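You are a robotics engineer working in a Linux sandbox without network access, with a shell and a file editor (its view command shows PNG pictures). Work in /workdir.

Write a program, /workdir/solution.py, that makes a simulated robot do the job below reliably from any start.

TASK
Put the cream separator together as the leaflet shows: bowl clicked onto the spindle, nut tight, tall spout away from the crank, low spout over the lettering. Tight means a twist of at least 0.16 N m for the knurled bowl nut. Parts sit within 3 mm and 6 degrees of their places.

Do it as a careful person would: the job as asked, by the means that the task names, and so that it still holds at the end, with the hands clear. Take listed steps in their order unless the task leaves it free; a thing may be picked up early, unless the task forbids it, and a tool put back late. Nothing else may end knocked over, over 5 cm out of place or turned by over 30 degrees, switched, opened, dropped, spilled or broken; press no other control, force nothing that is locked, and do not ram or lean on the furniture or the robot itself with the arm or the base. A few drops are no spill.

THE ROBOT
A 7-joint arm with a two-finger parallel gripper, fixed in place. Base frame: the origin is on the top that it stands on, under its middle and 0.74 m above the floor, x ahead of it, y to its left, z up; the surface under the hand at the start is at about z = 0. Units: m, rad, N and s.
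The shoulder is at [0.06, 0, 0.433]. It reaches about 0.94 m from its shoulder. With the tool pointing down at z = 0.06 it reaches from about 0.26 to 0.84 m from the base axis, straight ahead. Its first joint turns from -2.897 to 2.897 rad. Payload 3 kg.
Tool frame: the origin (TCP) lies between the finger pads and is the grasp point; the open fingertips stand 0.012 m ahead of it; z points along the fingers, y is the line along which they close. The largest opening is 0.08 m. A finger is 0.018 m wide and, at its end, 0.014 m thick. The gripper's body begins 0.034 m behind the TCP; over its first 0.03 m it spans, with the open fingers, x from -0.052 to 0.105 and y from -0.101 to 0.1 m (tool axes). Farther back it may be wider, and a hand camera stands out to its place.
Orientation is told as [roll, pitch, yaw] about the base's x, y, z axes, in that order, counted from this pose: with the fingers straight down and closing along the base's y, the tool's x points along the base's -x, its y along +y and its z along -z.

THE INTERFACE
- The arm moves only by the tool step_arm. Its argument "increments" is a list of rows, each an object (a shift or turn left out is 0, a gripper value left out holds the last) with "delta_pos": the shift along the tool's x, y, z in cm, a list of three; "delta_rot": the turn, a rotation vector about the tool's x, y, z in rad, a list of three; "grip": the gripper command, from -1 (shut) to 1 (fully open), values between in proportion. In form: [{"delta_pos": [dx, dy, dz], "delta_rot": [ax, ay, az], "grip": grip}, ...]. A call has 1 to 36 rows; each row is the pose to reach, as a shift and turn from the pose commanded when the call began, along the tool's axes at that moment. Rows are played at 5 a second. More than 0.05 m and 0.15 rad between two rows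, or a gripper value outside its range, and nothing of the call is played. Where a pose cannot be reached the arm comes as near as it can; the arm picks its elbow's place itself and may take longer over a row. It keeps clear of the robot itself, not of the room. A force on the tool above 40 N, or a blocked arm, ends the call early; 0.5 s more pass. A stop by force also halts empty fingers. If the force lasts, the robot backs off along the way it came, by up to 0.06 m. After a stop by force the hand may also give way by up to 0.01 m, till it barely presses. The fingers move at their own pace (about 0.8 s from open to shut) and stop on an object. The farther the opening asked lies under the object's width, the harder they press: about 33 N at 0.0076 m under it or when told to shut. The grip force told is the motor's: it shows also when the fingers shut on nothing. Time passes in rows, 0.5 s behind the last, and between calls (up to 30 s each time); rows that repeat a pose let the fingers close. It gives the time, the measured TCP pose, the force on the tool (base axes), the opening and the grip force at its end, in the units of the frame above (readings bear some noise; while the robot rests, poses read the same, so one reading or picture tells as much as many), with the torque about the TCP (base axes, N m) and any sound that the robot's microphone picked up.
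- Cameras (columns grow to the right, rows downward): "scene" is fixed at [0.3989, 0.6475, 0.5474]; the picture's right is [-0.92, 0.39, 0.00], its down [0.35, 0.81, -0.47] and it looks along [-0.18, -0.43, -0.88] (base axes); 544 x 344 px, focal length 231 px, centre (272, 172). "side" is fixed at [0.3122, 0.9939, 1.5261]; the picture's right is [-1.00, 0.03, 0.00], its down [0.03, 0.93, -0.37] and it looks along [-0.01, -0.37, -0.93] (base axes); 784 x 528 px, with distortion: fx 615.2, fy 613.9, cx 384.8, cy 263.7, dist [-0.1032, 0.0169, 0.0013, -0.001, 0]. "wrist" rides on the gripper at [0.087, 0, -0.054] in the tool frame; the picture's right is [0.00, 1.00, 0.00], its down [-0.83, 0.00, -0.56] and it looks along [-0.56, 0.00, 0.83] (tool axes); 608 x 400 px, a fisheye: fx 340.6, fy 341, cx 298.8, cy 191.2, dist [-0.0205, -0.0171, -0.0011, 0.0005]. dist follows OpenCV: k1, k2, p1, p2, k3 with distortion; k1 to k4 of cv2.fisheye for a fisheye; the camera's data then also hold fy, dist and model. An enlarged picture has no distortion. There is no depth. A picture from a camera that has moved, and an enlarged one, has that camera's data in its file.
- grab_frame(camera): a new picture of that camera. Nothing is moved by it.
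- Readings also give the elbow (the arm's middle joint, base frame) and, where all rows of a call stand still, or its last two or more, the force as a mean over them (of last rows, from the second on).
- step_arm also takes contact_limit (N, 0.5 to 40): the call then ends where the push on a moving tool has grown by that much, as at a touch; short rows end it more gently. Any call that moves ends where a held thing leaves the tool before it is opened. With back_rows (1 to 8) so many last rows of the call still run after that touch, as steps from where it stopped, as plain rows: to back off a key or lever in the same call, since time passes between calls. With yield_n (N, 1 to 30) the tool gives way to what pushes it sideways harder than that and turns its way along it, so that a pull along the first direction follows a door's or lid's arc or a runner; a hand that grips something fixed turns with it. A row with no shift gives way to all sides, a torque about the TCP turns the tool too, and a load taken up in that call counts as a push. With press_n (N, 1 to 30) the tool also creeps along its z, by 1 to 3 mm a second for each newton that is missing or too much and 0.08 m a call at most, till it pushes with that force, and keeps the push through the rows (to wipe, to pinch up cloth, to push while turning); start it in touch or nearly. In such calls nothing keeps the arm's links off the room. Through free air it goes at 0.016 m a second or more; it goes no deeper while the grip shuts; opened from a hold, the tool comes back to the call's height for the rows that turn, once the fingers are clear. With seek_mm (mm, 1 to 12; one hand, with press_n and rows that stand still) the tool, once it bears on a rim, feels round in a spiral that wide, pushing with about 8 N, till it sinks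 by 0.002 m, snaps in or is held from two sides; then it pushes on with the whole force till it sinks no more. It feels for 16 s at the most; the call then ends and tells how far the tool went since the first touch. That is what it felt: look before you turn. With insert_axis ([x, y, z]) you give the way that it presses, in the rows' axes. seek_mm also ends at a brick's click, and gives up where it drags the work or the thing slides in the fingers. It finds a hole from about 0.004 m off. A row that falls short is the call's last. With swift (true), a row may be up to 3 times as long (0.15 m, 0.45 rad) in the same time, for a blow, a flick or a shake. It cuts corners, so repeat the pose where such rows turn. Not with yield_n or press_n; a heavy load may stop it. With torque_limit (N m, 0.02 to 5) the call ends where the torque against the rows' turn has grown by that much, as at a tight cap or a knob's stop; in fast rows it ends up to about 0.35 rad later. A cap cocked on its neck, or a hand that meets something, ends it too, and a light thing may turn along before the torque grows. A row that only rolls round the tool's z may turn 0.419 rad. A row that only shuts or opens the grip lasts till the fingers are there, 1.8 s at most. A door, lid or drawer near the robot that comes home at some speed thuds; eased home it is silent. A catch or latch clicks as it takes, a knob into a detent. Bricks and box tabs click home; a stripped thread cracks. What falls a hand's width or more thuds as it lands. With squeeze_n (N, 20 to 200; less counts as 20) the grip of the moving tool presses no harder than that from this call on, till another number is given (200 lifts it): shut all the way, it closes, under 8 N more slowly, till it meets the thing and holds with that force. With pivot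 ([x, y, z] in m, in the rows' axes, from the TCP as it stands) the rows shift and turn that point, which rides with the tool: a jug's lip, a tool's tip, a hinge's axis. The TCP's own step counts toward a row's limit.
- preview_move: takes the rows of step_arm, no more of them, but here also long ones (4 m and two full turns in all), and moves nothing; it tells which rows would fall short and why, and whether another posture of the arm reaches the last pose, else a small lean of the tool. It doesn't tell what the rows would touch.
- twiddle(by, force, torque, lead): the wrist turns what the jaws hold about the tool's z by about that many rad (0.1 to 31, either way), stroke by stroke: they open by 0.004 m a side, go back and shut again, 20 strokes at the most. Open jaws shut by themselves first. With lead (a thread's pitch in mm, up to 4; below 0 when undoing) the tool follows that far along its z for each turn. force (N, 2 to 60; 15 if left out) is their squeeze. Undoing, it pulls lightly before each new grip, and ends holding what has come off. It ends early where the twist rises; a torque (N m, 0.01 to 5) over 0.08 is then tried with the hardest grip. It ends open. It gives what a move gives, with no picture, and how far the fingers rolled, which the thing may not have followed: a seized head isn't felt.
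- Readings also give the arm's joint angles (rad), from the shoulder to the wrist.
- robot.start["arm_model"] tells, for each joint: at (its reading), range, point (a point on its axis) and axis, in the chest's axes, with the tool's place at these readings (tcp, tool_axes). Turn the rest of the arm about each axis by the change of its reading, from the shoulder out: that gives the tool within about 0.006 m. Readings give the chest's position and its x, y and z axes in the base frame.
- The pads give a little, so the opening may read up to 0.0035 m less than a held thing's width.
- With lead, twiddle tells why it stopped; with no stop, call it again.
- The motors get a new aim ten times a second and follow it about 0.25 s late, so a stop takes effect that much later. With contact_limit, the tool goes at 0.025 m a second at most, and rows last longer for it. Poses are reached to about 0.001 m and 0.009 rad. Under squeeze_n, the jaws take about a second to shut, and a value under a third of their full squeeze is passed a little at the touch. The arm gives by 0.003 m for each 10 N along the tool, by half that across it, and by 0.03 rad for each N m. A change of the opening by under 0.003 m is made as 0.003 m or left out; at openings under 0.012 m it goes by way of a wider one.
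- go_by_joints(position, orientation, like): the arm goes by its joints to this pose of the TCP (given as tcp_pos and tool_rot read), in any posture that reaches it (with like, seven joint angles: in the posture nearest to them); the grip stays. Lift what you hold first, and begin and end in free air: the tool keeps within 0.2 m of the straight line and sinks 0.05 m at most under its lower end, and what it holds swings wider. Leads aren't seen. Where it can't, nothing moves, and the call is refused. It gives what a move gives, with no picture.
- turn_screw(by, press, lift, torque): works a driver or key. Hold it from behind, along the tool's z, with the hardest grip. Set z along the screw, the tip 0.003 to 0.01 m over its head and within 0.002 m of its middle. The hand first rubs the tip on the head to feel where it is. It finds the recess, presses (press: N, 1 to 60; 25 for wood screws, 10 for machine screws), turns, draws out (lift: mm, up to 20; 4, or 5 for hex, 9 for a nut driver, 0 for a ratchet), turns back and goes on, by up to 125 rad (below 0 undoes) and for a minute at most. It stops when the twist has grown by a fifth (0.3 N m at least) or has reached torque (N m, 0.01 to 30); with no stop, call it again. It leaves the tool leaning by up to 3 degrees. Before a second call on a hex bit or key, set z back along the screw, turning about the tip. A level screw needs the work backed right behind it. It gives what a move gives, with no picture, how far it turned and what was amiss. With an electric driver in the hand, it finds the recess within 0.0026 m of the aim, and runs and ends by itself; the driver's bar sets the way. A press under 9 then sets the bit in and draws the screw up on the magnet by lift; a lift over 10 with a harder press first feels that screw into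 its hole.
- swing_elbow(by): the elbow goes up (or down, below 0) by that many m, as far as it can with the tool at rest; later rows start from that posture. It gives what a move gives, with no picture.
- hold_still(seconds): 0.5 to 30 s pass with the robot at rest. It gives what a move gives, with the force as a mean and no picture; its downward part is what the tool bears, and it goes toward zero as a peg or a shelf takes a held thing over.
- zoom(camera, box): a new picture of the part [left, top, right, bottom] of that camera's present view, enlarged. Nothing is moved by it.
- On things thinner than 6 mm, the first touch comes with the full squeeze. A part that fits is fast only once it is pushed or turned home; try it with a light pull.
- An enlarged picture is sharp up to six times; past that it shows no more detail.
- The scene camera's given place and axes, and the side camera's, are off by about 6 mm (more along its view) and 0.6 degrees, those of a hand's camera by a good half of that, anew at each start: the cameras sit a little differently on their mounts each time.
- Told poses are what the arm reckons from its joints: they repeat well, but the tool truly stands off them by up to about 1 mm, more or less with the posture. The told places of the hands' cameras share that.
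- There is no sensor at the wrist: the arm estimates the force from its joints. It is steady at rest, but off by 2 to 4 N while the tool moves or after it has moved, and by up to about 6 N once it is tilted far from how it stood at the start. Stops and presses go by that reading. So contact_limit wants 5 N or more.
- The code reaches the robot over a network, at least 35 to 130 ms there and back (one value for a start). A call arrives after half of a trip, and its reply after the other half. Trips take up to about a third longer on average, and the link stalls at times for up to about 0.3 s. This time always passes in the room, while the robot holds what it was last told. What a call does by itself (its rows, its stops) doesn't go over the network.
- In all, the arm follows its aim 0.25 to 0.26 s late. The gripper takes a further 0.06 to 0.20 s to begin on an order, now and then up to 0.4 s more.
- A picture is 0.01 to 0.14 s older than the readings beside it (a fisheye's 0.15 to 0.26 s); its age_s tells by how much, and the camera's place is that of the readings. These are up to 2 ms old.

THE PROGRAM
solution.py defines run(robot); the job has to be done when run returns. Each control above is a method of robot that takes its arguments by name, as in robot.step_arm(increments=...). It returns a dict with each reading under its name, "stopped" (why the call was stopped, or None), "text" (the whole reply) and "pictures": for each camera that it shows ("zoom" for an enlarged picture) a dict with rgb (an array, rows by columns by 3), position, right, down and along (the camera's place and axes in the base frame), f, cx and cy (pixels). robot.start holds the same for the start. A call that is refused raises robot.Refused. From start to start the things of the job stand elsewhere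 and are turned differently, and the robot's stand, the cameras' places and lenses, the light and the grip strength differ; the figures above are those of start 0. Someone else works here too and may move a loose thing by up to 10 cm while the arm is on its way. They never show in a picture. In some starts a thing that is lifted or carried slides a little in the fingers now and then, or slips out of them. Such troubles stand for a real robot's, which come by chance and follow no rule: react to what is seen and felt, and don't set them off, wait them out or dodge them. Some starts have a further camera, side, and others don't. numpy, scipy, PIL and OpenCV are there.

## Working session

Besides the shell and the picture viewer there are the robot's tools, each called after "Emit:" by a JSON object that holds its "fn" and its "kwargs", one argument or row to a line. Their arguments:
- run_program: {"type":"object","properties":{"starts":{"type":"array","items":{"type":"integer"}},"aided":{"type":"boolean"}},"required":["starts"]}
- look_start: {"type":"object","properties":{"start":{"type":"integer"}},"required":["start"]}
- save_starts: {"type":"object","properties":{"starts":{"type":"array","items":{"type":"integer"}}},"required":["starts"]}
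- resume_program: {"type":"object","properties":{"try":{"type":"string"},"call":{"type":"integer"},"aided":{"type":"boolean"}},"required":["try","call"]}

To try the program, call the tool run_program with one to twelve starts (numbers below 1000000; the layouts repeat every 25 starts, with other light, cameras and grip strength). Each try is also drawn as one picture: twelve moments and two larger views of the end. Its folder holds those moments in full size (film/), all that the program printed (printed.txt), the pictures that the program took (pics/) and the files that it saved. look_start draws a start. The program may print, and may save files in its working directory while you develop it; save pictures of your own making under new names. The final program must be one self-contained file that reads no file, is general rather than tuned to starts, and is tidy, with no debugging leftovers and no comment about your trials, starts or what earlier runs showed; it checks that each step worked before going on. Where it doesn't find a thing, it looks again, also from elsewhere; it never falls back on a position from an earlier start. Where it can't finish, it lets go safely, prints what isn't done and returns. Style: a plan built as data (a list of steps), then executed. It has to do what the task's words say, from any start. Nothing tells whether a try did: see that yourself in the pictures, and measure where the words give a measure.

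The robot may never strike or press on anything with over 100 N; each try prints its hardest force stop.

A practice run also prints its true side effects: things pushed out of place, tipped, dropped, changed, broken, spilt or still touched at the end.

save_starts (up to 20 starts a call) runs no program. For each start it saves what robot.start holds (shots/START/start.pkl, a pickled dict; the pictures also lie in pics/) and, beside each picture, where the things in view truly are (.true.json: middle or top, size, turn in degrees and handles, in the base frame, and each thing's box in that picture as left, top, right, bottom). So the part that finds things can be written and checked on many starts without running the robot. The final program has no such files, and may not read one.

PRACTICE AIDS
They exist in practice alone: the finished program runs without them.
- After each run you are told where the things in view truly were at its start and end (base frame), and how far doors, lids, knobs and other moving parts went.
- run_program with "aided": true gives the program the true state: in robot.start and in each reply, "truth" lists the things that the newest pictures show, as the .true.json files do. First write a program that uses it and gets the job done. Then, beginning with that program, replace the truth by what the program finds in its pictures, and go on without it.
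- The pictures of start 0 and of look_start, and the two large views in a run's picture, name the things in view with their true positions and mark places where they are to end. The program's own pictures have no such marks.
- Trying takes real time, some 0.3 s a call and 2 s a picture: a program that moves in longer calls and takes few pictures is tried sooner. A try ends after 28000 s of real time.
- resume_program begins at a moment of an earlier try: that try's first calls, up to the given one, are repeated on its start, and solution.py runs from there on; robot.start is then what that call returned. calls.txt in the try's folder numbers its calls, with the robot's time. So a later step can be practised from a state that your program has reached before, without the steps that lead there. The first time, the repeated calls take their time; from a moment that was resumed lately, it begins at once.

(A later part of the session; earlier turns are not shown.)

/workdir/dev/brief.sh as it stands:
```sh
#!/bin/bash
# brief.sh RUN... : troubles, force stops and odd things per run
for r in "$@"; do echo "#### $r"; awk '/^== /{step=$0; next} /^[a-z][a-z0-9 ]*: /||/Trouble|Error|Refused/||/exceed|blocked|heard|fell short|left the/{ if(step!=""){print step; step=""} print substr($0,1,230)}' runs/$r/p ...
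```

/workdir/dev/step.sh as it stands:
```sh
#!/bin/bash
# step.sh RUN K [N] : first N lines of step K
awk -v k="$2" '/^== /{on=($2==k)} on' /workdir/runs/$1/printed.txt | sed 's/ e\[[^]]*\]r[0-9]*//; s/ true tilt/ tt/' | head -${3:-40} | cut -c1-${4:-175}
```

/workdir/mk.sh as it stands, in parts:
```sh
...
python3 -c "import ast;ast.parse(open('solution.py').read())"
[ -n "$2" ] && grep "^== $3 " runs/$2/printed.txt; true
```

Emit:
{"fn": "run_program", "kwargs": {
  "starts": [37,33,31,32,34,38],
  "aided": true
}}

```text
start 37: the program ran to its end; ended at 1476 s after 636 calls; force stops 0; side effects: none; picture: runs/028_start37/film.png
truly, at the start (base frame, m): copper distributor middle [0.688, 0.127, 0.012], turned -79.0 degrees; skimming disc middle [0.481, 0.276, 0.022], turned 135.0 degrees; skimming disc middle [0.417, 0.339, 0.022], turned 135.0 degrees; skimming disc middle [0.353, 0.403, 0.022], turned 135.0 degrees; skimming disc middle [0.271, 0.443, 0.022], turned -125.0 degrees; skimming disc middle [0.062, 0.353, 0.022], turned -146.0 degrees; skimming disc middle [0.213, 0.537, 0.022], turned 171.0 degrees; brass top disc middle [0.544, 0.212, 0.023], turned 135.0 degrees; bowl hood middle [0.241, 0.127, 0.064], turned 102.0 degrees; tall milk spout middle [0.376, 0.048, 0.054], turned 150.0 degrees; low cream spout middle [0.476, 0.138, 0.031], turned -45.0 degrees; float chamber middle [0.081, 0.513, 0.03], turned 135.0 degrees; copper float middle [0.022, 0.74, 0.023], turned 24.0 degrees; milk tank middle [-0.071, 0.544, 0.044], turned 135.0 degrees; tank stopper middle [-0.001, 0.379, 0.019], turned -108.0 degrees; bowl bottom middle [0.361, 0.24, 0.073], turned 135.0 degrees
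truly, at the end (base frame, m): copper distributor middle [0.216, 0.329, 0.124], turned -40.0 degrees; skimming disc middle [0.215, 0.329, 0.174], turned 177.0 degrees; skimming disc middle [0.216, 0.329, 0.184], turned -135.0 degrees; skimming disc middle [0.216, 0.329, 0.154], turned -173.0 degrees; skimming disc middle [0.216, 0.329, 0.134], turned 157.0 degrees; skimming disc middle [0.216, 0.329, 0.164], turned -167.0 degrees; skimming disc middle [0.216, 0.329, 0.144], turned 158.0 degrees; brass top disc middle [0.216, 0.329, 0.194], turned 169.0 degrees; bowl hood middle [0.216, 0.329, 0.166], turned -168.0 degrees; tall milk spout middle [0.237, 0.31, 0.172], turned -44.0 degrees; low cream spout middle [0.237, 0.352, 0.229], turned 46.0 degrees; float chamber middle [0.217, 0.331, 0.262], turned 124.0 degrees; copper float middle [0.218, 0.331, 0.265], turned -43.0 degrees; milk tank middle [0.217, 0.331, 0.307], turned 59.0 degrees; tank stopper middle [0.224, 0.305, 0.324], turned 104.0 degrees; bowl bottom middle [0.216, 0.329, 0.169], turned 170.0 degrees
[0.4 0.4 0.3]r5 j-0.57,-0.18 F[-0.8 1.7 0.1] g79.6/0 
    #634 step11  t1449.0 p[-463.3 82.1 337.9] e[0.8 0.1 0.7]r3 j-0.75,-0.01 F[-1.7 1.9 0.3] g79.6/0 
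  survey (144.1s): 
     LEAFLET [420.1 193.2 -16.7] tilt 0.6 yaw 0 s0.53
     HOLDER [210.6 90.9 0.7] tilt 1.0 yaw -90 s0.83
stopper: it is not to be seen on the table
Stopped: the stopper would not go on. Not done: stopper.
    #636 step4  t1476.0 p[-462.9 82.8 490.6] e[-0.4 -0.3 0.5]r4 j-0.73,-0.10 F[-1.7 1.4 0.4] g79.6/0 
-                                                                                                                                                                                                                                                                                                                                                                                                                                                                                                                                                                                                                                                                                                                                                                                                                                                                                                                                                                                                                                                                                                                                                                                                                                                                                                                                                                                                                                                                                                                                                                                                                                                                                                                                                                                                                                                                                                                                                                                                                                                                                done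 real 6483s

start 33: the program ran to its end; ended at 1152 s after 556 calls; force stops 0; side effects: none; picture: runs/028_start33/film.png
truly, at the start (base frame, m): copper distributor middle [0.62, 0.124, 0.022], turned -88.0 degrees; skimming disc middle [0.445, 0.24, 0.022], turned 135.0 degrees; skimming disc middle [0.415, 0.315, 0.022], turned 36.0 degrees; skimming disc middle [0.318, 0.368, 0.022], turned 135.0 degrees; skimming disc middle [0.272, 0.438, 0.022], turned 10.0 degrees; skimming disc middle [0.21, 0.504, 0.022], turned 74.0 degrees; skimming disc middle [0.136, 0.578, 0.022], turned -65.0 degrees; brass top disc middle [0.509, 0.177, 0.023], turned 135.0 degrees; bowl hood middle [0.244, 0.104, 0.064], turned 160.0 degrees; tall milk spout middle [0.376, -0.102, 0.052], turned -27.0 degrees; low cream spout middle [0.441, 0.102, 0.031], turned -45.0 degrees; float chamber middle [0.055, 0.387, 0.03], turned 121.0 degrees; copper float middle [0.001, 0.731, 0.023], turned 130.0 degrees; milk tank middle [-0.043, 0.521, 0.044], turned 4.0 degrees; tank stopper middle [-0.12, 0.336, 0.009], turned 18.0 degrees; bowl bottom middle [0.306, 0.18, 0.033], turned -78.0 degrees
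truly, at the end (base frame, m): copper distributor middle [0.18, 0.294, 0.124], turned -68.0 degrees; skimming disc middle [0.18, 0.294, 0.154], turned 158.0 degrees; skimming disc middle [0.18, 0.294, 0.184], turned 22.0 degrees; skimming disc middle [0.18, 0.293, 0.134], turned 143.0 degrees; skimming disc middle [0.18, 0.294, 0.164], turned -22.0 degrees; skimming disc middle [0.18, 0.294, 0.174], turned 22.0 degrees; skimming disc middle [0.18, 0.294, 0.144], turned -85.0 degrees; brass top disc middle [0.18, 0.294, 0.194], turned -128.0 degrees; bowl hood middle [0.18, 0.294, 0.166], turned -156.0 degrees; tall milk spout middle [0.201, 0.273, 0.172], turned -45.0 degrees; low cream spout middle [0.2, 0.315, 0.229], turned 45.0 degrees; float chamber middle [0.179, 0.294, 0.262], turned 57.0 degrees; copper float middle [0.179, 0.294, 0.265], turned 46.0 degrees; milk tank middle [0.18, 0.294, 0.307], turned -11.0 degrees; tank stopper middle [0.18, 0.295, 0.324], turned -86.0 degrees; bowl bottom middle [0.18, 0.294, 0.169], turned -42.0 degrees
1] e[0.0 0.0 -0.1]r0 j-0.45,0.57 F[0.4 -1.4 3.2] g27.6/0 
    #553 step4  t1149.3 p[-2.9 -2.1 403.3] e[0.5 -0.2 0.2]r2 j-0.41,0.53 F[1.8 -3.1 2.5] g27.6/0 
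    #554 step1  t1150.5 p[-2.9 -2.1 403.1] e[0.5 -0.2 0.0]r0 j-0.41,0.53 F[1.8 -3.0 2.5] g70.0/0 
  seat STOPPER [0.6 -0.7 274.0] tilt 0.6 yaw 30 s0.71 err [1.6 -0.6 -0.2] true tilt 0 off [0.1 -0.4 0.3]
The separator is together.
    #556 step3  t1152.3 p[-2.7 -2.3 490.4] e[0.2 0.2 0.4]r4 j-0.38,0.51 F[0.0 -2.7 3.1] g70.0/0 
-                                                                                                                                                                                                                                                                                                                                                                                                                                                                                                                                                                                                                                                                                                                                                                                                                                                                                                                                                                                                                                                                                                                                                                                                                                                                                                                                                                                                                                                                                                                                                                                                                                                                                                                                                                                                                                                                                                                                                                                                                                                                                done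 real 6319s

start 31: the program ran to its end; ended at 963 s after 467 calls; force stops 0; side effects: none; picture: runs/028_start31/film.png
truly, at the start (base frame, m): copper distributor middle [0.503, -0.276, 0.018], turned -123.0 degrees; skimming disc middle [0.535, -0.045, 0.022], turned 90.0 degrees; skimming disc middle [0.535, 0.045, 0.022], turned 90.0 degrees; skimming disc middle [0.535, 0.135, 0.022], turned 90.0 degrees; skimming disc middle [0.506, 0.232, 0.022], turned 81.0 degrees; skimming disc middle [0.535, 0.315, 0.022], turned 90.0 degrees; skimming disc middle [0.562, 0.473, 0.022], turned -144.0 degrees; brass top disc middle [0.535, -0.135, 0.023], turned 90.0 degrees; bowl hood middle [0.285, 0.05, 0.064], turned 165.0 degrees; tall milk spout middle [0.284, -0.158, 0.054], turned -106.0 degrees; low cream spout middle [0.434, -0.139, 0.031], turned -90.0 degrees; float chamber middle [0.43, 0.39, 0.03], turned 16.0 degrees; copper float middle [0.401, 0.646, 0.013], turned -111.0 degrees; milk tank middle [0.335, 0.535, 0.044], turned 90.0 degrees; tank stopper middle [0.219, 0.355, 0.009], turned 5.0 degrees; bowl bottom middle [0.41, 0.024, 0.033], turned 0.0 degrees
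truly, at the end (base frame, m): copper distributor middle [0.385, 0.18, 0.124], turned -32.0 degrees; skimming disc middle [0.385, 0.181, 0.184], turned 171.0 degrees; skimming disc middle [0.385, 0.18, 0.134], turned 154.0 degrees; skimming disc middle [0.385, 0.181, 0.144], turned 167.0 degrees; skimming disc middle [0.385, 0.181, 0.164], turned -8.0 degrees; skimming disc middle [0.385, 0.18, 0.174], turned 82.0 degrees; skimming disc middle [0.385, 0.181, 0.154], turned -173.0 degrees; brass top disc middle [0.385, 0.18, 0.194], turned 152.0 degrees; bowl hood middle [0.385, 0.18, 0.166], turned -23.0 degrees; tall milk spout middle [0.385, 0.151, 0.172], turned -90.0 degrees; low cream spout middle [0.414, 0.18, 0.229], turned 0.0 degrees; float chamber middle [0.384, 0.18, 0.262], turned -7.0 degrees; copper float middle [0.385, 0.18, 0.265], turned 129.0 degrees; milk tank middle [0.385, 0.179, 0.307], turned 17.0 degrees; tank stopper middle [0.385, 0.179, 0.324], turned -101.0 degrees; bowl bottom middle [0.385, 0.18, 0.169], turned -65.0 degrees
9] e[-0.1 0.0 -0.1]r0 j-1.03,0.10 F[2.6 -2.2 1.7] g27.8/0 
    #464 step4  t960.0 p[-2.8 0.7 407.6] e[-0.7 0.4 -0.3]r2 j-0.88,0.09 F[2.2 -1.9 0.7] g27.8/0 
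    #465 step1  t961.1 p[-3.1 0.2 407.6] e[-0.2 0.1 -0.3]r0 j-0.88,0.09 F[1.9 -1.6 0.7] g70.3/0 
  seat STOPPER [-1.4 -0.1 274.6] tilt 0.6 yaw -0 s0.76 err [0.2 -2.0 0.4] true tilt 0 off [-0.9 -1.1 0.9]
The separator is together.
    #467 step3  t963.2 p[-3.3 0.1 490.9] e[-0.2 0.0 0.6]r0 j-0.73,0.11 F[2.2 -2.2 -1.4] g70.3/0 
-                                                                                                                                                                                                                                                                                                                                                                                                                                                                                                                                                                                                                                                                                                                                                                                                                                                                                                                                                                                                                                                                                                                                                                                                                                                                                                                                                                                                                                                                                                                                                                                                                                                                                                                                                                                                                                                                                                                                                                                                                                                                                done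 real 4990s

start 32: the program ran to its end; ended at 931 s after 452 calls; force stops 0; side effects: none; picture: runs/028_start32/film.png
truly, at the start (base frame, m): copper distributor middle [0.721, 0.142, 0.022], turned -26.0 degrees; skimming disc middle [0.552, 0.276, 0.022], turned 135.0 degrees; skimming disc middle [0.488, 0.339, 0.022], turned 135.0 degrees; skimming disc middle [0.455, 0.44, 0.022], turned 110.0 degrees; skimming disc middle [0.328, 0.533, 0.022], turned 0.0 degrees; skimming disc middle [0.25, 0.464, 0.022], turned -163.0 degrees; skimming disc middle [0.246, 0.632, 0.022], turned 75.0 degrees; brass top disc middle [0.615, 0.212, 0.023], turned 135.0 degrees; bowl hood middle [0.322, 0.134, 0.064], turned 119.0 degrees; tall milk spout middle [0.433, -0.046, 0.046], turned -134.0 degrees; low cream spout middle [0.547, 0.138, 0.031], turned -45.0 degrees; float chamber middle [0.152, 0.513, 0.03], turned 135.0 degrees; copper float middle [0.091, 0.716, 0.023], turned 87.0 degrees; milk tank middle [0.0, 0.544, 0.044], turned 135.0 degrees; tank stopper middle [0.056, 0.353, 0.009], turned 60.0 degrees; bowl bottom middle [0.431, 0.24, 0.073], turned 135.0 degrees
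truly, at the end (base frame, m): copper distributor middle [0.286, 0.328, 0.124], turned 8.0 degrees; skimming disc middle [0.287, 0.329, 0.134], turned 172.0 degrees; skimming disc middle [0.286, 0.329, 0.174], turned 162.0 degrees; skimming disc middle [0.286, 0.329, 0.144], turned 127.0 degrees; skimming disc middle [0.287, 0.329, 0.164], turned -8.0 degrees; skimming disc middle [0.286, 0.329, 0.184], turned 139.0 degrees; skimming disc middle [0.286, 0.329, 0.154], turned 58.0 degrees; brass top disc middle [0.286, 0.328, 0.194], turned 157.0 degrees; bowl hood middle [0.286, 0.329, 0.166], turned 173.0 degrees; tall milk spout middle [0.306, 0.309, 0.172], turned -45.0 degrees; low cream spout middle [0.306, 0.35, 0.229], turned 45.0 degrees; float chamber middle [0.286, 0.329, 0.262], turned 133.0 degrees; copper float middle [0.286, 0.329, 0.265], turned 53.0 degrees; milk tank middle [0.286, 0.329, 0.307], turned 87.0 degrees; tank stopper middle [0.286, 0.329, 0.324], turned -12.0 degrees; bowl bottom middle [0.286, 0.329, 0.169], turned 158.0 degrees
57.6] e[-0.8 1.2 -0.6]r8 j0.15,0.99 F[2.4 -0.7 2.8] g30.7/0 
    #449 step4  t928.2 p[-8.8 -5.3 412.4] e[-1.2 0.4 -1.1]r8 j0.14,0.97 F[0.7 -2.3 1.8] g30.7/0 
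    #450 step1  t929.3 p[-8.8 -5.3 412.4] e[-1.2 0.4 -1.1]r8 j0.14,0.97 F[0.7 -2.4 1.8] g69.8/0 
  seat STOPPER [-1.1 1.3 274.4] tilt 0.8 yaw -32 s0.68 err [0.3 -0.6 0.5] true tilt 0 off [-1.3 1.0 0.7]
The separator is together.
    #452 step2  t931.2 p[-9.2 -5.5 490.3] e[-1.1 0.5 -0.6]r9 j0.11,0.95 F[2.2 0.4 3.1] g69.8/0 
-                                                                                                                                                                                                                                                                                                                                                                                                                                                                                                                                                                                                                                                                                                                                                                                                                                                                                                                                                                                                                                                                                                                                                                                                                                                                                                                                                                                                                                                                                                                                                                                                                                                                                                                                                                                                                                                                                                                                                                                                                                                                                done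 real 4758s

start 34: the program ran to its end; ended at 1124 s after 535 calls; force stops 0; side effects: none; picture: runs/028_start34/film.png
truly, at the start (base frame, m): copper distributor middle [0.569, -0.23, 0.022], turned -165.0 degrees; skimming disc middle [0.535, -0.045, 0.022], turned 90.0 degrees; skimming disc middle [0.535, 0.045, 0.022], turned 90.0 degrees; skimming disc middle [0.267, 0.128, 0.022], turned 96.0 degrees; skimming disc middle [0.574, 0.219, 0.022], turned 74.0 degrees; skimming disc middle [0.57, 0.328, 0.022], turned 96.0 degrees; skimming disc middle [0.578, 0.418, 0.022], turned -149.0 degrees; brass top disc middle [0.535, -0.135, 0.023], turned 90.0 degrees; bowl hood middle [0.262, 0.007, 0.064], turned -24.0 degrees; tall milk spout middle [0.267, -0.218, 0.055], turned 18.0 degrees; low cream spout middle [0.434, -0.139, 0.031], turned -90.0 degrees; float chamber middle [0.407, 0.376, 0.03], turned -16.0 degrees; copper float middle [0.485, 0.66, 0.013], turned 65.0 degrees; milk tank middle [0.381, 0.535, 0.044], turned 90.0 degrees; tank stopper middle [0.243, 0.309, 0.013], turned 27.0 degrees; bowl bottom middle [0.38, 0.008, 0.033], turned -156.0 degrees
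truly, at the end (base frame, m): copper distributor middle [0.385, 0.18, 0.124], turned -115.0 degrees; skimming disc middle [0.385, 0.18, 0.184], turned 108.0 degrees; skimming disc middle [0.385, 0.18, 0.164], turned 161.0 degrees; skimming disc middle [0.385, 0.18, 0.174], turned 22.0 degrees; skimming disc middle [0.385, 0.18, 0.144], turned 96.0 degrees; skimming disc middle [0.385, 0.18, 0.154], turned 96.0 degrees; skimming disc middle [0.385, 0.18, 0.134], turned -174.0 degrees; brass top disc middle [0.385, 0.18, 0.194], turned 131.0 degrees; bowl hood middle [0.385, 0.18, 0.166], turned 74.0 degrees; tall milk spout middle [0.385, 0.151, 0.172], turned -91.0 degrees; low cream spout middle [0.415, 0.18, 0.229], turned 0.0 degrees; float chamber middle [0.385, 0.18, 0.262], turned -44.0 degrees; copper float middle [0.386, 0.178, 0.265], turned -53.0 degrees; milk tank middle [0.385, 0.181, 0.307], turned 49.0 degrees; tank stopper middle [0.384, 0.181, 0.324], turned 12.0 degrees; bowl bottom middle [0.385, 0.18, 0.169], turned -120.0 degrees
0 0.0 -0.1]r0 j0.02,1.29 F[-1.7 -2.0 -2.7] g27.7/0 
    #532 step4  t1120.4 p[-4.8 0.7 401.2] e[-0.3 -0.4 -0.4]r1 j0.01,1.21 F[-1.5 -2.2 -3.2] g27.7/0 
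    #533 step1  t1121.8 p[-4.8 0.7 401.0] e[-0.3 -0.4 -0.6]r2 j0.01,1.21 F[-1.5 -2.2 -3.0] g70.4/0 
  seat STOPPER [-0.2 0.5 273.8] tilt 0.2 yaw 0 s0.70 err [0.9 -1.2 -0.2] true tilt 0 off [-0.3 0.8 0.1]
The separator is together.
    #535 step3  t1124.0 p[-4.8 1.0 490.3] e[-0.4 -0.2 0.1]r2 j-0.01,1.12 F[-0.4 -0.9 -4.2] g70.4/0 
-                                                                                                                                                                                                                                                                                                                                                                                                                                                                                                                                                                                                                                                                                                                                                                                                                                                                                                                                                                                                                                                                                                                                                                                                                                                                                                                                                                                                                                                                                                                                                                                                                                                                                                                                                                                                                                                                                                                                                                                                                                                                                done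 real 5789s

start 38: the program ran to its end; ended at 1004 s after 476 calls; force stops 0; side effects: none; picture: runs/028_start38/film.png
truly, at the start (base frame, m): copper distributor middle [0.629, 0.202, 0.022], turned 41.0 degrees; skimming disc middle [0.481, 0.347, 0.022], turned 135.0 degrees; skimming disc middle [0.417, 0.41, 0.022], turned 135.0 degrees; skimming disc middle [0.37, 0.499, 0.022], turned 106.0 degrees; skimming disc middle [0.25, 0.523, 0.022], turned -39.0 degrees; skimming disc middle [0.265, 0.624, 0.022], turned 32.0 degrees; skimming disc middle [0.141, 0.728, 0.022], turned 90.0 degrees; brass top disc middle [0.544, 0.283, 0.023], turned 135.0 degrees; bowl hood middle [0.266, 0.257, 0.064], turned -133.0 degrees; tall milk spout middle [0.363, 0.041, 0.051], turned 81.0 degrees; low cream spout middle [0.476, 0.208, 0.031], turned -45.0 degrees; float chamber middle [0.081, 0.583, 0.03], turned 135.0 degrees; copper float middle [-0.005, 0.764, 0.023], turned -171.0 degrees; milk tank middle [-0.071, 0.615, 0.044], turned 135.0 degrees; tank stopper middle [0.01, 0.445, 0.018], turned 83.0 degrees; bowl bottom middle [0.361, 0.311, 0.073], turned 135.0 degrees
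truly, at the end (base frame, m): copper distributor middle [0.216, 0.399, 0.124], turned 95.0 degrees; skimming disc middle [0.216, 0.4, 0.174], turned 161.0 degrees; skimming disc middle [0.216, 0.4, 0.154], turned -170.0 degrees; skimming disc middle [0.216, 0.4, 0.144], turned 145.0 degrees; skimming disc middle [0.216, 0.4, 0.164], turned -161.0 degrees; skimming disc middle [0.216, 0.4, 0.184], turned 34.0 degrees; skimming disc middle [0.216, 0.4, 0.134], turned 86.0 degrees; brass top disc middle [0.216, 0.4, 0.194], turned 152.0 degrees; bowl hood middle [0.216, 0.399, 0.166], turned -106.0 degrees; tall milk spout middle [0.237, 0.378, 0.172], turned -45.0 degrees; low cream spout middle [0.237, 0.42, 0.229], turned 45.0 degrees; float chamber middle [0.216, 0.399, 0.262], turned 112.0 degrees; copper float middle [0.216, 0.399, 0.265], turned 178.0 degrees; milk tank middle [0.215, 0.398, 0.307], turned 112.0 degrees; tank stopper middle [0.216, 0.399, 0.324], turned -131.0 degrees; bowl bottom middle [0.216, 0.399, 0.169], turned 168.0 degrees
349.9] e[0.0 -0.1 -0.1]r2 j0.49,1.50 F[2.6 1.2 0.5] g27.7/0 
    #473 step4  t1000.0 p[-4.6 3.9 404.9] e[-0.1 -0.1 0.0]r0 j0.45,1.32 F[3.0 1.2 0.0] g27.7/0 
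    #474 step1  t1001.8 p[-4.6 3.7 404.7] e[-0.0 0.0 -0.2]r0 j0.45,1.32 F[3.0 1.1 -0.1] g70.0/0 
  seat STOPPER [-1.2 1.1 274.0] tilt 0.3 yaw -32 s0.71 err [-0.9 -0.9 0.2] true tilt 0 off [-1.0 0.4 0.3]
The separator is together.
    #476 step3  t1003.8 p[-5.2 4.3 490.3] e[-0.1 -0.8 0.5]r1 j0.38,1.12 F[0.3 0.6 0.0] g70.0/0 
-                                                                                                                                                                                                                                                                                                                                                                                                                                                                                                                                                                                                                                                                                                                                                                                                                                                                                                                                                                                                                                                                                                                                                                                                                                                                                                                                                                                                                                                                                                                                                                                                                                                                                                                                                                                                                                                                                                                                                                                                                                                                                done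 real 5539s
```

```bash
cd /workdir; dev/brief.sh 028_start37 028_start33 028_start31 028_start32 028_start34 028_start38 | cut -c1-170; dev/step.sh 028_start37 16 75 190
```

```text
#### 028_start37
== 0 bowl bottom after call 40 real 333s
    #53 step8 {'contact_limit': 14} t124.1 p[1.0 0.5 198.4] e[0.0 0.0 0.0]r0 j0.25,-0.38 F[-1.6 -2.8 1.7] g16.0/42 heard: snap stopped in row 4: touch
== 15 tank after call 373 real 4353s
    #382 step18  t853.9 p[358.8 -16.2 307.2] e[0.0 0.0 0.0]r0 j0.42,-0.07 F[1.0 0.6 -0.3] g0.0/30 heard: thud stopped in row 7: the held thing left the tool
tank: it slipped out of the fingers
== 16 stopper after call 409 real 4620s
    #437 step3  t936.3 p[10.5 -2.1 390.1] e[0.0 0.0 0.0]r0 j0.09,-0.79 F[5.7 -0.7 1.2] g0.0/30 stopped in row 3: the held thing left the tool
stopper: it slipped out of the fingers
stopper: it is not on its seat
stopper: it is not to be seen on the table
stopper: it is not on its seat
stopper: it is not to be seen on the table
stopper: it is not on its seat
      2 stopper: things are not where they were
stopper: it is not to be seen on the table
stopper: it is not on its seat
stopper: it is not to be seen on the table
stopper: it is not on its seat
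stopper: it is not to be seen on the table
stopper: it is not on its seat
stopper: it is not to be seen on the table
stopper: it is not on its seat
stopper: it is not to be seen on the table
#### 028_start33
== 0 bowl bottom after call 43 real 391s
    #93 step7 {'contact_limit': 14} t207.9 p[-1.7 0.2 136.2] e[0.0 0.0 0.0]r0 j0.13,1.16 F[2.7 -4.5 0.3] g15.6/38 heard: snap stopped in row 3: touch
== 4 disc 3 after call 158 real 1414s
disc 3: things are not where they were
== 6 disc 5 after call 202 real 1744s
disc 5: it does not go down
== 8 top disc after call 254 real 2170s
top disc: it does not go down
== 11 tall spout after call 331 real 4592s
tall spout: it will not stay still in the fingers
tall spout: it does not sit right
#### 028_start31
== 0 bowl bottom after call 40 real 369s
    #56 step7 {'contact_limit': 14} t126.7 p[-0.6 -0.6 157.8] e[0.0 0.0 0.0]r0 j0.24,1.26 F[3.3 -0.8 -1.6] g15.6/32 heard: snap stopped in row 3: touch
== 9 hood after call 230 real 1908s
hood: the fingers met something on the way down
#### 028_start32
== 0 bowl bottom after call 40 real 298s
    #55 step7 {'contact_limit': 22} t120.3 p[-0.5 0.5 198.1] e[0.0 0.0 0.0]r0 j0.18,-0.02 F[1.4 -2.2 -2.1] g15.8/39 heard: snap stopped in row 4: touch
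== 5 disc 4 after call 134 real 945s
    #144 step16  t266.6 p[122.3 -69.0 158.7] e[0.0 0.0 0.0]r0 j0.24,-0.59 F[0.9 0.1 -0.3] g0.0/31 stopped in row 3: the held thing left the tool
disc 4: it slipped out of the fingers
== 13 float chamber after call 322 real 3778s
    #332 step15  t721.2 p[146.2 -36.1 295.3] e[0.0 0.0 0.0]r0 j0.95,-0.03 F[0.6 0.2 0.6] g4.3/0 heard: thud stopped in row 10: the held thing left the tool
float chamber: it slipped out of the fingers
    #346 step14  t740.5 p[186.1 -42.2 273.8] e[0.0 0.0 0.0]r0 j0.27,-0.29 F[0.5 -1.7 -1.1] g0.0/30 heard: thud stopped in row 6: the held thing left the tool
float chamber: it slipped out of the fingers
#### 028_start34
== 0 bowl bottom after call 40 real 341s
    #100 step8 {'contact_limit': 14} t211.5 p[-1.7 0.3 156.6] e[0.0 0.0 0.0]r0 j-0.05,1.61 F[-1.2 -2.9 -5.1] g15.5/36 heard: snap stopped in row 4: touch
#### 028_start38
== 0 bowl bottom after call 41 real 334s
    #56 step7 {'contact_limit': 22} t128.5 p[-0.3 0.2 198.0] e[0.0 0.0 0.0]r0 j-0.20,0.05 F[-0.4 -3.3 -0.4] g16.0/38 heard: snap stopped in row 4: touch
== 9 hood after call 211 real 1547s
hood: it does not go down
== 16 stopper after call 409 real 4620s
  any_grasp (4.0s): STOPPER grip 5 z80 open 32 lean 60 tool tilt 33
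    #410 step1  t898.3 p[-44.8 -41.5 381.0] j0.15,0.19 F[1.4 0.5 -0.1] g32.2/0 
    #411 go_b0  t900.7 p[56.1 19.3 366.8] j0.09,-0.29 F[1.4 -0.7 0.9] g32.2/0 
    #412 go_b0  t902.3 p[139.9 80.5 367.0] j0.03,-0.69 F[4.8 -1.9 0.8] g32.2/0 
    #413 go_b0  t903.6 p[145.6 103.9 266.6] j0.04,-0.86 F[3.6 -2.1 1.4] g32.2/0 
    #414 go_b0  t904.9 p[173.4 114.7 204.8] j0.09,-1.00 F[3.2 -2.0 2.6] g32.2/0 
    #415 go_b0  t906.1 p[200.6 127.1 141.9] j0.05,-1.11 F[2.8 -1.0 0.8] g32.2/0 
    #416 go_b0  t907.3 p[211.4 132.5 91.9] j0.04,-1.21 F[3.6 -1.3 1.9] g32.2/0 
    #417 step3  t908.6 p[220.3 138.8 67.1] j0.05,-1.23 F[2.9 -1.7 1.9] g32.2/0 
  inspect@418: HOLDER [210.6 90.9 0.7] tilt 1.0 yaw -90 s0.83 moved [-0.6 1.1 0.7]
  inspect@419: STOPPER [153.5 99.2 5.6] tilt 84.0 yaw 25 s0.79 err [0.4 0.4 0.6] tt 84 moved [-0.6 -0.1 0.6]
    #420 step4  t911.7 p[221.1 139.3 43.1] j0.03,-1.32 F[2.1 -1.0 1.5] g32.2/0 
    #421 step1 {'contact_limit': 6} t913.3 p[220.6 139.3 20.6] j0.00,-1.35 F[3.8 -1.4 1.7] g32.2/0 
    #422 step1 {'squeeze_n': 200.0} t914.3 p[221.1 139.3 20.6] j0.00,-1.36 F[3.6 -1.6 1.2] g22.6/42 
    #423 step4  t915.8 p[220.8 140.0 60.8] j0.03,-1.28 F[4.3 -1.2 0.0] g22.6/42 
  in_hand@424: STOPPER [153.7 99.1 45.6] tilt 84.6 yaw 20 s0.73 err [0.1 0.3 0.1] tt 85 moved [0.1 0.7 1.2]
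    #425 go_b0  t919.6 p[209.7 133.6 136.3] j0.09,-1.13 F[3.7 -1.8 0.9] g22.6/42 
    #426 go_b0  t920.9 p[177.7 117.7 210.8] j0.10,-0.97 F[3.3 -1.8 1.0] g22.6/42 
    #427 go_b0  t922.2 p[149.9 106.3 273.3] j0.08,-0.81 F[4.0 -1.1 1.0] g22.6/42 
    #428 go_b0  t923.5 p[131.0 88.7 361.5] j0.04,-0.65 F[3.0 -1.4 1.1] g22.6/42 
    #429 go_b0  t924.8 p[135.1 68.5 436.2] j0.01,-0.60 F[4.2 -1.1 2.0] g22.6/42 
    #430 go_b0  t926.4 p[111.1 50.9 431.2] j0.07,-0.61 F[2.3 -1.5 0.4] g22.6/42 
    #431 go_b0  t928.0 p[86.7 34.7 429.0] j0.04,-0.67 F[4.2 -0.2 1.3] g22.4/42 
    #432 go_b0  t929.7 p[62.2 20.8 430.3] j0.09,-0.69 F[3.9 0.8 0.6] g22.4/42 
    #433 go_b0  t931.3 p[37.1 8.6 434.0] j0.07,-0.73 F[6.3 -2.6 0.5] g22.4/42 
    #434 go_b0  t933.0 p[13.9 -1.0 439.3] j0.13,-0.77 F[3.8 -1.0 0.4] g22.4/42 
    #435 go_b0  t934.0 p[11.1 -3.1 440.1] j0.08,-0.78 F[5.0 -1.8 0.5] g22.4/42 
    #436 go_b0  t934.9 p[10.9 -3.4 415.8] j0.08,-0.79 F[5.1 -0.4 1.0] g22.4/42 
    #437 step3  t936.3 p[10.5 -2.1 390.1] j0.09,-0.79 F[5.7 -0.7 1.2] g0.0/30 stopped in row 3: the held thing left the tool
stopper: it slipped out of the fingers
    #439 step17  t941.4 p[-11.6 31.8 478.8] j-0.36,-0.26 F[1.3 -0.9 0.1] g0.0/30 
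    #441 step17  t946.4 p[-33.2 0.6 478.6] j-0.64,-0.47 F[0.7 -1.0 -0.3] g0.0/30 
    #443 step1  t948.5 p[-33.6 0.8 509.3] j-0.61,-0.45 F[0.4 -1.1 -0.3] g0.0/30 
    #444 step1  t950.0 p[-33.6 0.8 508.9] j-0.61,-0.45 F[0.4 -1.1 -0.3] g79.6/0 
    #445 step14  t953.5 p[9.2 -25.4 366.2] j-0.56,-0.08 F[1.4 1.0 0.5] g79.6/0 
  look_round (18.8s): 
stopper: it is not on its seat
    #447 step1  t957.5 p[9.3 -25.3 366.5] j-0.56,-0.08 F[1.6 1.1 0.5] g79.6/0 
    #448 step15  t961.1 p[370.4 -9.1 396.0] j-0.28,0.07 F[2.2 1.0 -0.1] g79.6/0 
    #450 step6  t963.6 p[274.7 -72.2 378.3] j-0.38,0.12 F[1.4 0.5 2.4] g79.6/0 
    #452 step8  t966.5 p[101.1 -84.3 376.8] j-0.47,0.04 F[0.3 1.6 0.3] g79.6/0 
    #454 step11  t970.0 p[-86.0 -87.4 376.6] j-0.61,-0.03 F[0.1 0.1 -0.1] g79.6/0 
    #456 step12  t973.7 p[-273.1 -86.3 377.1] j-0.79,0.01 F[-0.5 3.0 0.8] g79.6/0 
    #458 step13  t977.5 p[-446.7 -67.5 379.2] j-0.89,0.18 F[0.2 0.1 -0.1] g79.6/0 
  survey (76.5s): 
     LEAFLET [420.1 193.2 -16.7] tilt 0.6 yaw 0 s0.53
     HOLDER [210.6 90.9 0.7] tilt 1.0 yaw -90 s0.83
stopper: it is not to be seen on the table
    #461 step18  t998.2 p[-57.8 -17.1 472.0] j-0.35,-0.07 F[0.2 0.9 -0.6] g79.6/0 
    #462 step2  t999.3 p[-11.4 31.8 478.8] j-0.19,-0.14 F[1.8 -0.8 -0.4] g79.6/0 
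    #464 step16  t1004.1 p[-33.2 0.9 478.5] j-0.49,-0.34 F[0.3 -0.2 1.9] g79.6/0 
    #466 step1  t1006.0 p[-33.6 0.9 509.3] j-0.47,-0.33 F[1.1 1.4 1.6] g79.6/0 
    #467 step1  t1006.9 p[-33.6 0.8 509.0] j-0.47,-0.33 F[1.1 1.4 1.6] g79.6/0 
    #468 step11  t1009.8 p[9.0 -26.2 366.1] j-0.36,-0.05 F[-0.1 -0.2 1.8] g79.6/0 
  look_round (16.2s): 
stopper: it is not on its seat
    #470 step1  t1012.8 p[9.0 -26.2 366.4] j-0.36,-0.05 F[-0.1 -0.2 1.6] g79.6/0 
    #471 step17  t1016.9 p[433.7 103.7 344.8] j0.01,-0.00 F[1.6 -0.2 0.0] g79.6/0 
    #473 step5  t1019.1 p[317.1 85.6 337.7] j-0.02,0.00 F[1.8 1.6 -1.0] g79.6/0 
    #475 step6  t1021.6 p[167.8 81.3 336.8] j-0.09,-0.01 F[0.0 1.1 1.6] g79.6/0 
    #477 step8  t1024.5 p[12.4 75.8 387.3] j-0.29,-0.10 F[1.1 0.9 1.2] g79.6/0 
    #478 step5  t1026.2 p[12.7 74.6 337.5] j-0.29,-0.10 F[0.8 -0.8 3.6] g79.6/0 
    #480 step12  t1029.9 p[-150.0 71.8 386.7] j-0.49,-0.21 F[-0.5 1.9 0.0] g79.6/0 
    #481 step5  t1031.5 p[-149.4 71.1 337.1] j-0.53,-0.24 F[-1.0 1.0 1.0] g79.6/0 
    #483 step12  t1035.3 p[-310.0 77.9 337.3] j-0.80,-0.28 F[-0.5 1.4 2.0] g79.6/0 
    #485 step13  t1039.2 p[-463.0 82.8 336.7] j-1.04,-0.02 F[-0.8 1.5 -1.1] g79.6/0 
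  survey (126.9s): 
     LEAFLET [420.1 193.2 -16.7] tilt 0.6 yaw 0 s0.53
     HOLDER [210.6 90.9 0.7] tilt 1.0 yaw -90 s0.83
stopper: it is not to be seen on the table
    #488 go_b0  t1060.8 p[-195.8 -30.7 417.9] j-0.41,0.02 F[0.0 0.9 1.4] g79.6/0 
    #489 go_b0  t1062.5 p[-11.0 31.7 479.7] j0.07,0.05 F[1.1 -0.4 1.1] g79.6/0 
    #491 step14  t1067.1 p[-34.0 0.9 478.4] j-0.21,-0.14 F[1.4 0.2 0.6] g79.6/0 
    #493 step1  t1069.2 p[-34.0 0.9 508.5] j-0.20,-0.13 F[1.5 0.1 1.9] g79.6/0 
```

View /workdir/runs/028_start37/film.png

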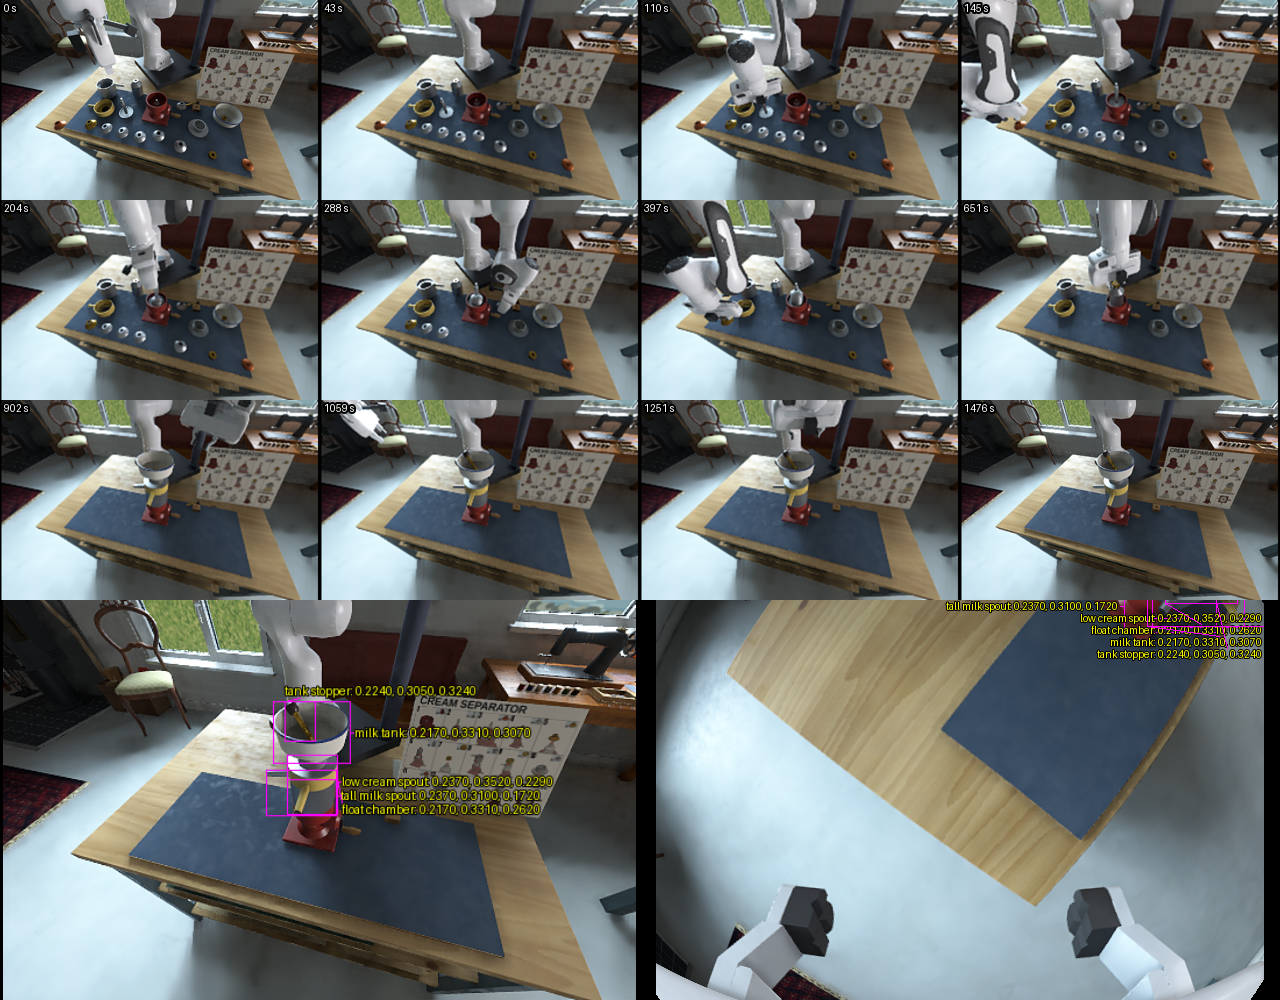

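```bash
cd /workdir && for f in runs/02[1-8]_*/printed.txt; do awk -v r=$f '/^== /{s=$3" "$4} /left the tool/{print r, s, $0}' $f; done | sed 's/ e\[[^]]*\]r[0-9]*//; s/runs\///; s/\/printed.txt//; s/stopped in//; s/: the held.*//' | cut -c1-170; cat src/d_find.py
```

```text
022_start0 disc 1     #135 step4  t244.8 p[261.3 -188.2 69.6] j0.10,-0.13 F[-0.8 -0.6 0.8] g0.0/26  row 4
022_start14 disc 2     #138 step11  t223.4 p[-133.5 -151.0 198.2] j0.26,-0.26 F[0.4 -1.0 -1.3] g0.0/22  row 4
024_start14 disc 1     #89 step11  t180.8 p[-134.7 -150.7 215.7] j-0.24,-0.00 F[-0.4 -0.2 -1.2] g0.0/24 heard: thud  row 5
024_start14 nut after     #250 step4  t439.8 p[311.0 -148.9 56.7] j0.23,-0.35 F[0.7 -1.5 -0.9] g0.0/8  row 4
024_start6 bowl bottom     #46 step4  t104.7 p[-155.1 -23.4 65.1] j-0.28,0.31 F[1.2 0.6 0.5] g0.0/29  row 4
024_start6 top disc     #226 go_b0  t406.5 p[-64.7 -66.2 261.4] j0.07,-0.00 F[-2.9 0.6 -0.1] g0.0/29 heard: thud stopped
024_start9 stopper after     #573 step4  t1107.2 p[-326.1 -39.0 56.6] j-0.75,-1.76 F[-1.6 3.4 0.9] g0.0/33  row 4
027_start10 stopper after     #420 step4  t899.5 p[-273.6 -49.6 58.3] j0.21,0.42 F[-0.3 -2.0 -0.7] g0.0/31  row 4
028_start32 disc 4     #144 step16  t266.6 p[122.3 -69.0 158.7] j0.24,-0.59 F[0.9 0.1 -0.3] g0.0/31  row 3
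028_start32 float chamber     #332 step15  t721.2 p[146.2 -36.1 295.3] j0.95,-0.03 F[0.6 0.2 0.6] g4.3/0 heard: thud  row 10
028_start32 float chamber     #346 step14  t740.5 p[186.1 -42.2 273.8] j0.27,-0.29 F[0.5 -1.7 -1.1] g0.0/30 heard: thud  row 6
028_start37 tank after     #382 step18  t853.9 p[358.8 -16.2 307.2] j0.42,-0.07 F[1.0 0.6 -0.3] g0.0/30 heard: thud  row 7
028_start37 stopper after     #437 step3  t936.3 p[10.5 -2.1 390.1] j0.09,-0.79 F[5.7 -0.7 1.2] g0.0/30  row 3


# ---------------------------------------------------------------- finding things

def spread(shift=0.0, lift=0.0, tilt=0.0, yaw=0.0):
    """How far a pose may be off: x, y, z in m, then turns about them in rad."""
    return np.diag([shift, shift, lift, tilt, tilt, yaw])


def nudged(thing, change):
    return Thing(thing.shape, thing.pose.turned(change[3:], thing.middle).shifted(change[:3]))


def rate(thing, views, others=(), tolerance=0.35 * MM):
    """The share of the thing's visible edges that the pictures show."""
    marks = [np.zeros(12)]
    for view in views:
        points, tangents = view.outline(thing, others)
        if len(points):
            marks.append(view.agreement(points, view.normals(points, tangents), tolerance))
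    return np.concatenate(marks).mean()


def anneal(thing, views, doubt, others=(), rounds=5, count=400):
    """A random search for the pose whose edges best meet those of the pictures."""
    random = np.random.default_rng(0)
    lever = np.r_[np.ones(3), np.full(3, thing.shape.radius * 0.6)]
    scatter = doubt
    for _ in range(rounds):
        changes = random.normal(size=(count, 6)) @ scatter
        changes[0] = 0
        turns = Rotation.from_rotvec(changes[:, 3:]).as_matrix()
        tolerance = max(0.4 * MM, 0.35 * (changes.std(0) * lever).max())
        marks = np.zeros(count)
        for view in views:
            points, tangents = view.outline(thing, others, 220)
            if len(points):
                moved = (points - thing.middle) @ turns.transpose(0, 2, 1) + thing.middle + changes[:, None, :3]
                marks += view.agreement(moved, view.normals(points, tangents), tolerance).sum(1)
        best = changes[np.argsort(-marks)[:count // 25]]
        thing = nudged(thing, best[:4].mean(0))
        values, vectors = np.linalg.eigh(0.75 * np.cov(best.T) + 0.15 * scatter.T @ scatter)
        scatter = (vectors * np.sqrt(np.maximum(values, 0))).T
    return thing


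def edge_matches(thing, view, reach, others=()):
    """Edge points of the thing, with the pixel, normal and weight of the edge seen near each."""
    points, tangents = view.outline(thing, others)
    if not len(points):
        return points, np.zeros((0, 2)), np.zeros((0, 2)), np.zeros(0)
    uv, normals = view.pixels(points), view.normals(points, tangents)
    offset, weight = view.nearest_edges(uv, normals, max(2.0, reach / view.scale(thing.middle)))
    return points, uv + normals * offset[:, None], normals, weight


def polish(thing, views, doubt, others=(), reaches=(1.5, 1.0, 0.7, 0.4)):
    """Fits the pose to the edges nearby by robust least squares."""
    for reach in np.array(reaches) * MM:
        rows, misses, weights = [np.zeros((1, 6))], [[0.0]], [[0.0]]
        for view in views:
            points, seen, normals, weight = edge_matches(thing, view, reach, others)
            scale, uv = view.scale(thing.middle), view.pixels(points)
            slope = np.stack([((view.pixels(points + 1e-5 * e) - uv) * normals).sum(1) for e in np.eye(3)], 1) * scale / 1e-5
            rows.append(np.c_[slope, np.cross(points - thing.middle, slope)] @ doubt.T)
            misses.append(((seen - uv) * normals).sum(1) * scale)
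            weights.append(weight ** 2)
        J, miss, weight = map(np.concatenate, (rows, misses, weights))
        change = np.zeros(6)
        for softness in (1 / 2, 1 / 3, 1 / 4, 1 / 4):
            w = weight / (1 + ((miss - J @ change) / (softness * reach)) ** 2) / (0.5 * MM) ** 2
            change = np.linalg.solve(J.T @ (J * w[:, None]) + np.eye(6), J.T @ (w * miss))
        thing = nudged(thing, change @ doubt)
    thing.score = rate(thing, views, others)
    return thing


def fit(thing, views, doubt, others=()):
    """The better of a fit from where the thing is thought to be and a fit after a search."""
    starts = thing, anneal(thing, views, doubt, others)
    return max((polish(start, views, doubt, others) for start in starts), key=lambda t: t.score)


def colour_miss(thing, views, others=()):
    """How far the thing's colours in the pictures are from those of its material."""
    misses = []
    for view in views:
        zones = [(thing.pose(points), colour) for points, colour in thing.shape.patches(thing.pose.inverse(view.camera.p))]
        zones = [(points[view.shows(points, others)], colour) for points, colour in zones]
        misses += [max(view.colour_miss(*zone) for zone in zones if len(zone[0]) > 3)] if any(
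            len(points) > 3 for points, _ in zones) else []
    return np.median(misses) if misses else 0.0


def best_spin(spout, views, others=(), most=math.pi):
    """The spout turned about its own axis to where the pictures show the edges and the colour of its tube."""
    shape = Shape(spout.shape.solids[-1], colours=spout.shape.colours)

    def merit(spin):
        spun = spout.at(spout.pose @ upright([0, 0, 0], spin))
        tube, screens = Thing(shape, spun.pose), [*others, spun]
        return rate(tube, views, screens, 1.2 * MM) - 0.8 * colour_miss(tube, views, screens) - 0.6 * min(abs(spin), 0.1)

    best = max((spin for spin in wrap(circle(144)) if abs(spin) <= most), key=merit)
    return polish(spout.at(spout.pose @ upright([0, 0, 0], best)), views, spread(0.002, 0.002, 0.04, 0.03), others)


def like_spun(thing, model):
    """A round thing spun about its own axis to agree with the model."""
    spin = (thing.pose.inverse @ model.pose).yaw if thing.shape.round else 0
    return thing.at(thing.pose @ upright([0, 0, 0], spin))


def resting(shape, tilt, yaw):
    """The shape's pose when it rests on the origin, so tilted and turned."""
    R = turn(UP * yaw) @ turn([0, tilt, 0])
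    return Pose(-R @ shape.middle * [1, 1, 0] - UP * (shape.cloud @ R[2]).min(), R)


def scan(shape, tilt, yaws, view, spots, tolerance):
    """Tries the shape, at one tilt and some yaws, on each spot that it might rest on."""
    found = []
    spots = spots[view.within(view.pixels(spots))]
    tiles = np.floor(spots[:, :2] / 0.16).astype(int) @ [1000, 1]
    rests = [resting(shape, tilt, yaw) for yaw in yaws]
    for tile in np.unique(tiles):
        here = spots[tiles == tile]
        centre = here.mean(0)
        for rest in rests:
            pose = rest.shifted(centre)
            eye = pose.inverse(view.camera.p)
            points, tangents = shape.edges(eye, 240)
            points, normals = pose(points), view.normals(pose(points), tangents @ pose.R.T)
            shifts = here - centre
            for most, keep in ((16, len(here) // 12 + 6), (240, 30)):
                marks = view.agreement(thinned(points, most) + shifts[:, None], thinned(normals, most), tolerance).mean(1)
                order = np.argsort(-marks)[:keep]
                shifts, marks = shifts[order], marks[order]
            if marks[0] < 0.3:
                continue
            for patch, colour in shape.patches(eye):
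                if len(patch) > 3:
                    marks -= np.maximum(view.colour_miss(pose(patch) + shifts[:, None], colour) - 0.15, 0)
            found += [Thing(shape, pose.shifted(shifts[i]), marks[i]) for i in np.argsort(-marks)[:8]]
    return found


def distinct(guesses, most):
    """The best guesses that differ from each other."""
    best = []
    for thing in sorted(guesses, key=lambda t: -t.score)[:80 * most]:
        if len(best) < most and all(norm(thing.middle - b.middle) + thing.shape.radius * norm(thing.pose.axis - b.pose.axis)
                                    > 0.015 for b in best):
            best.append(thing)
    return best
```

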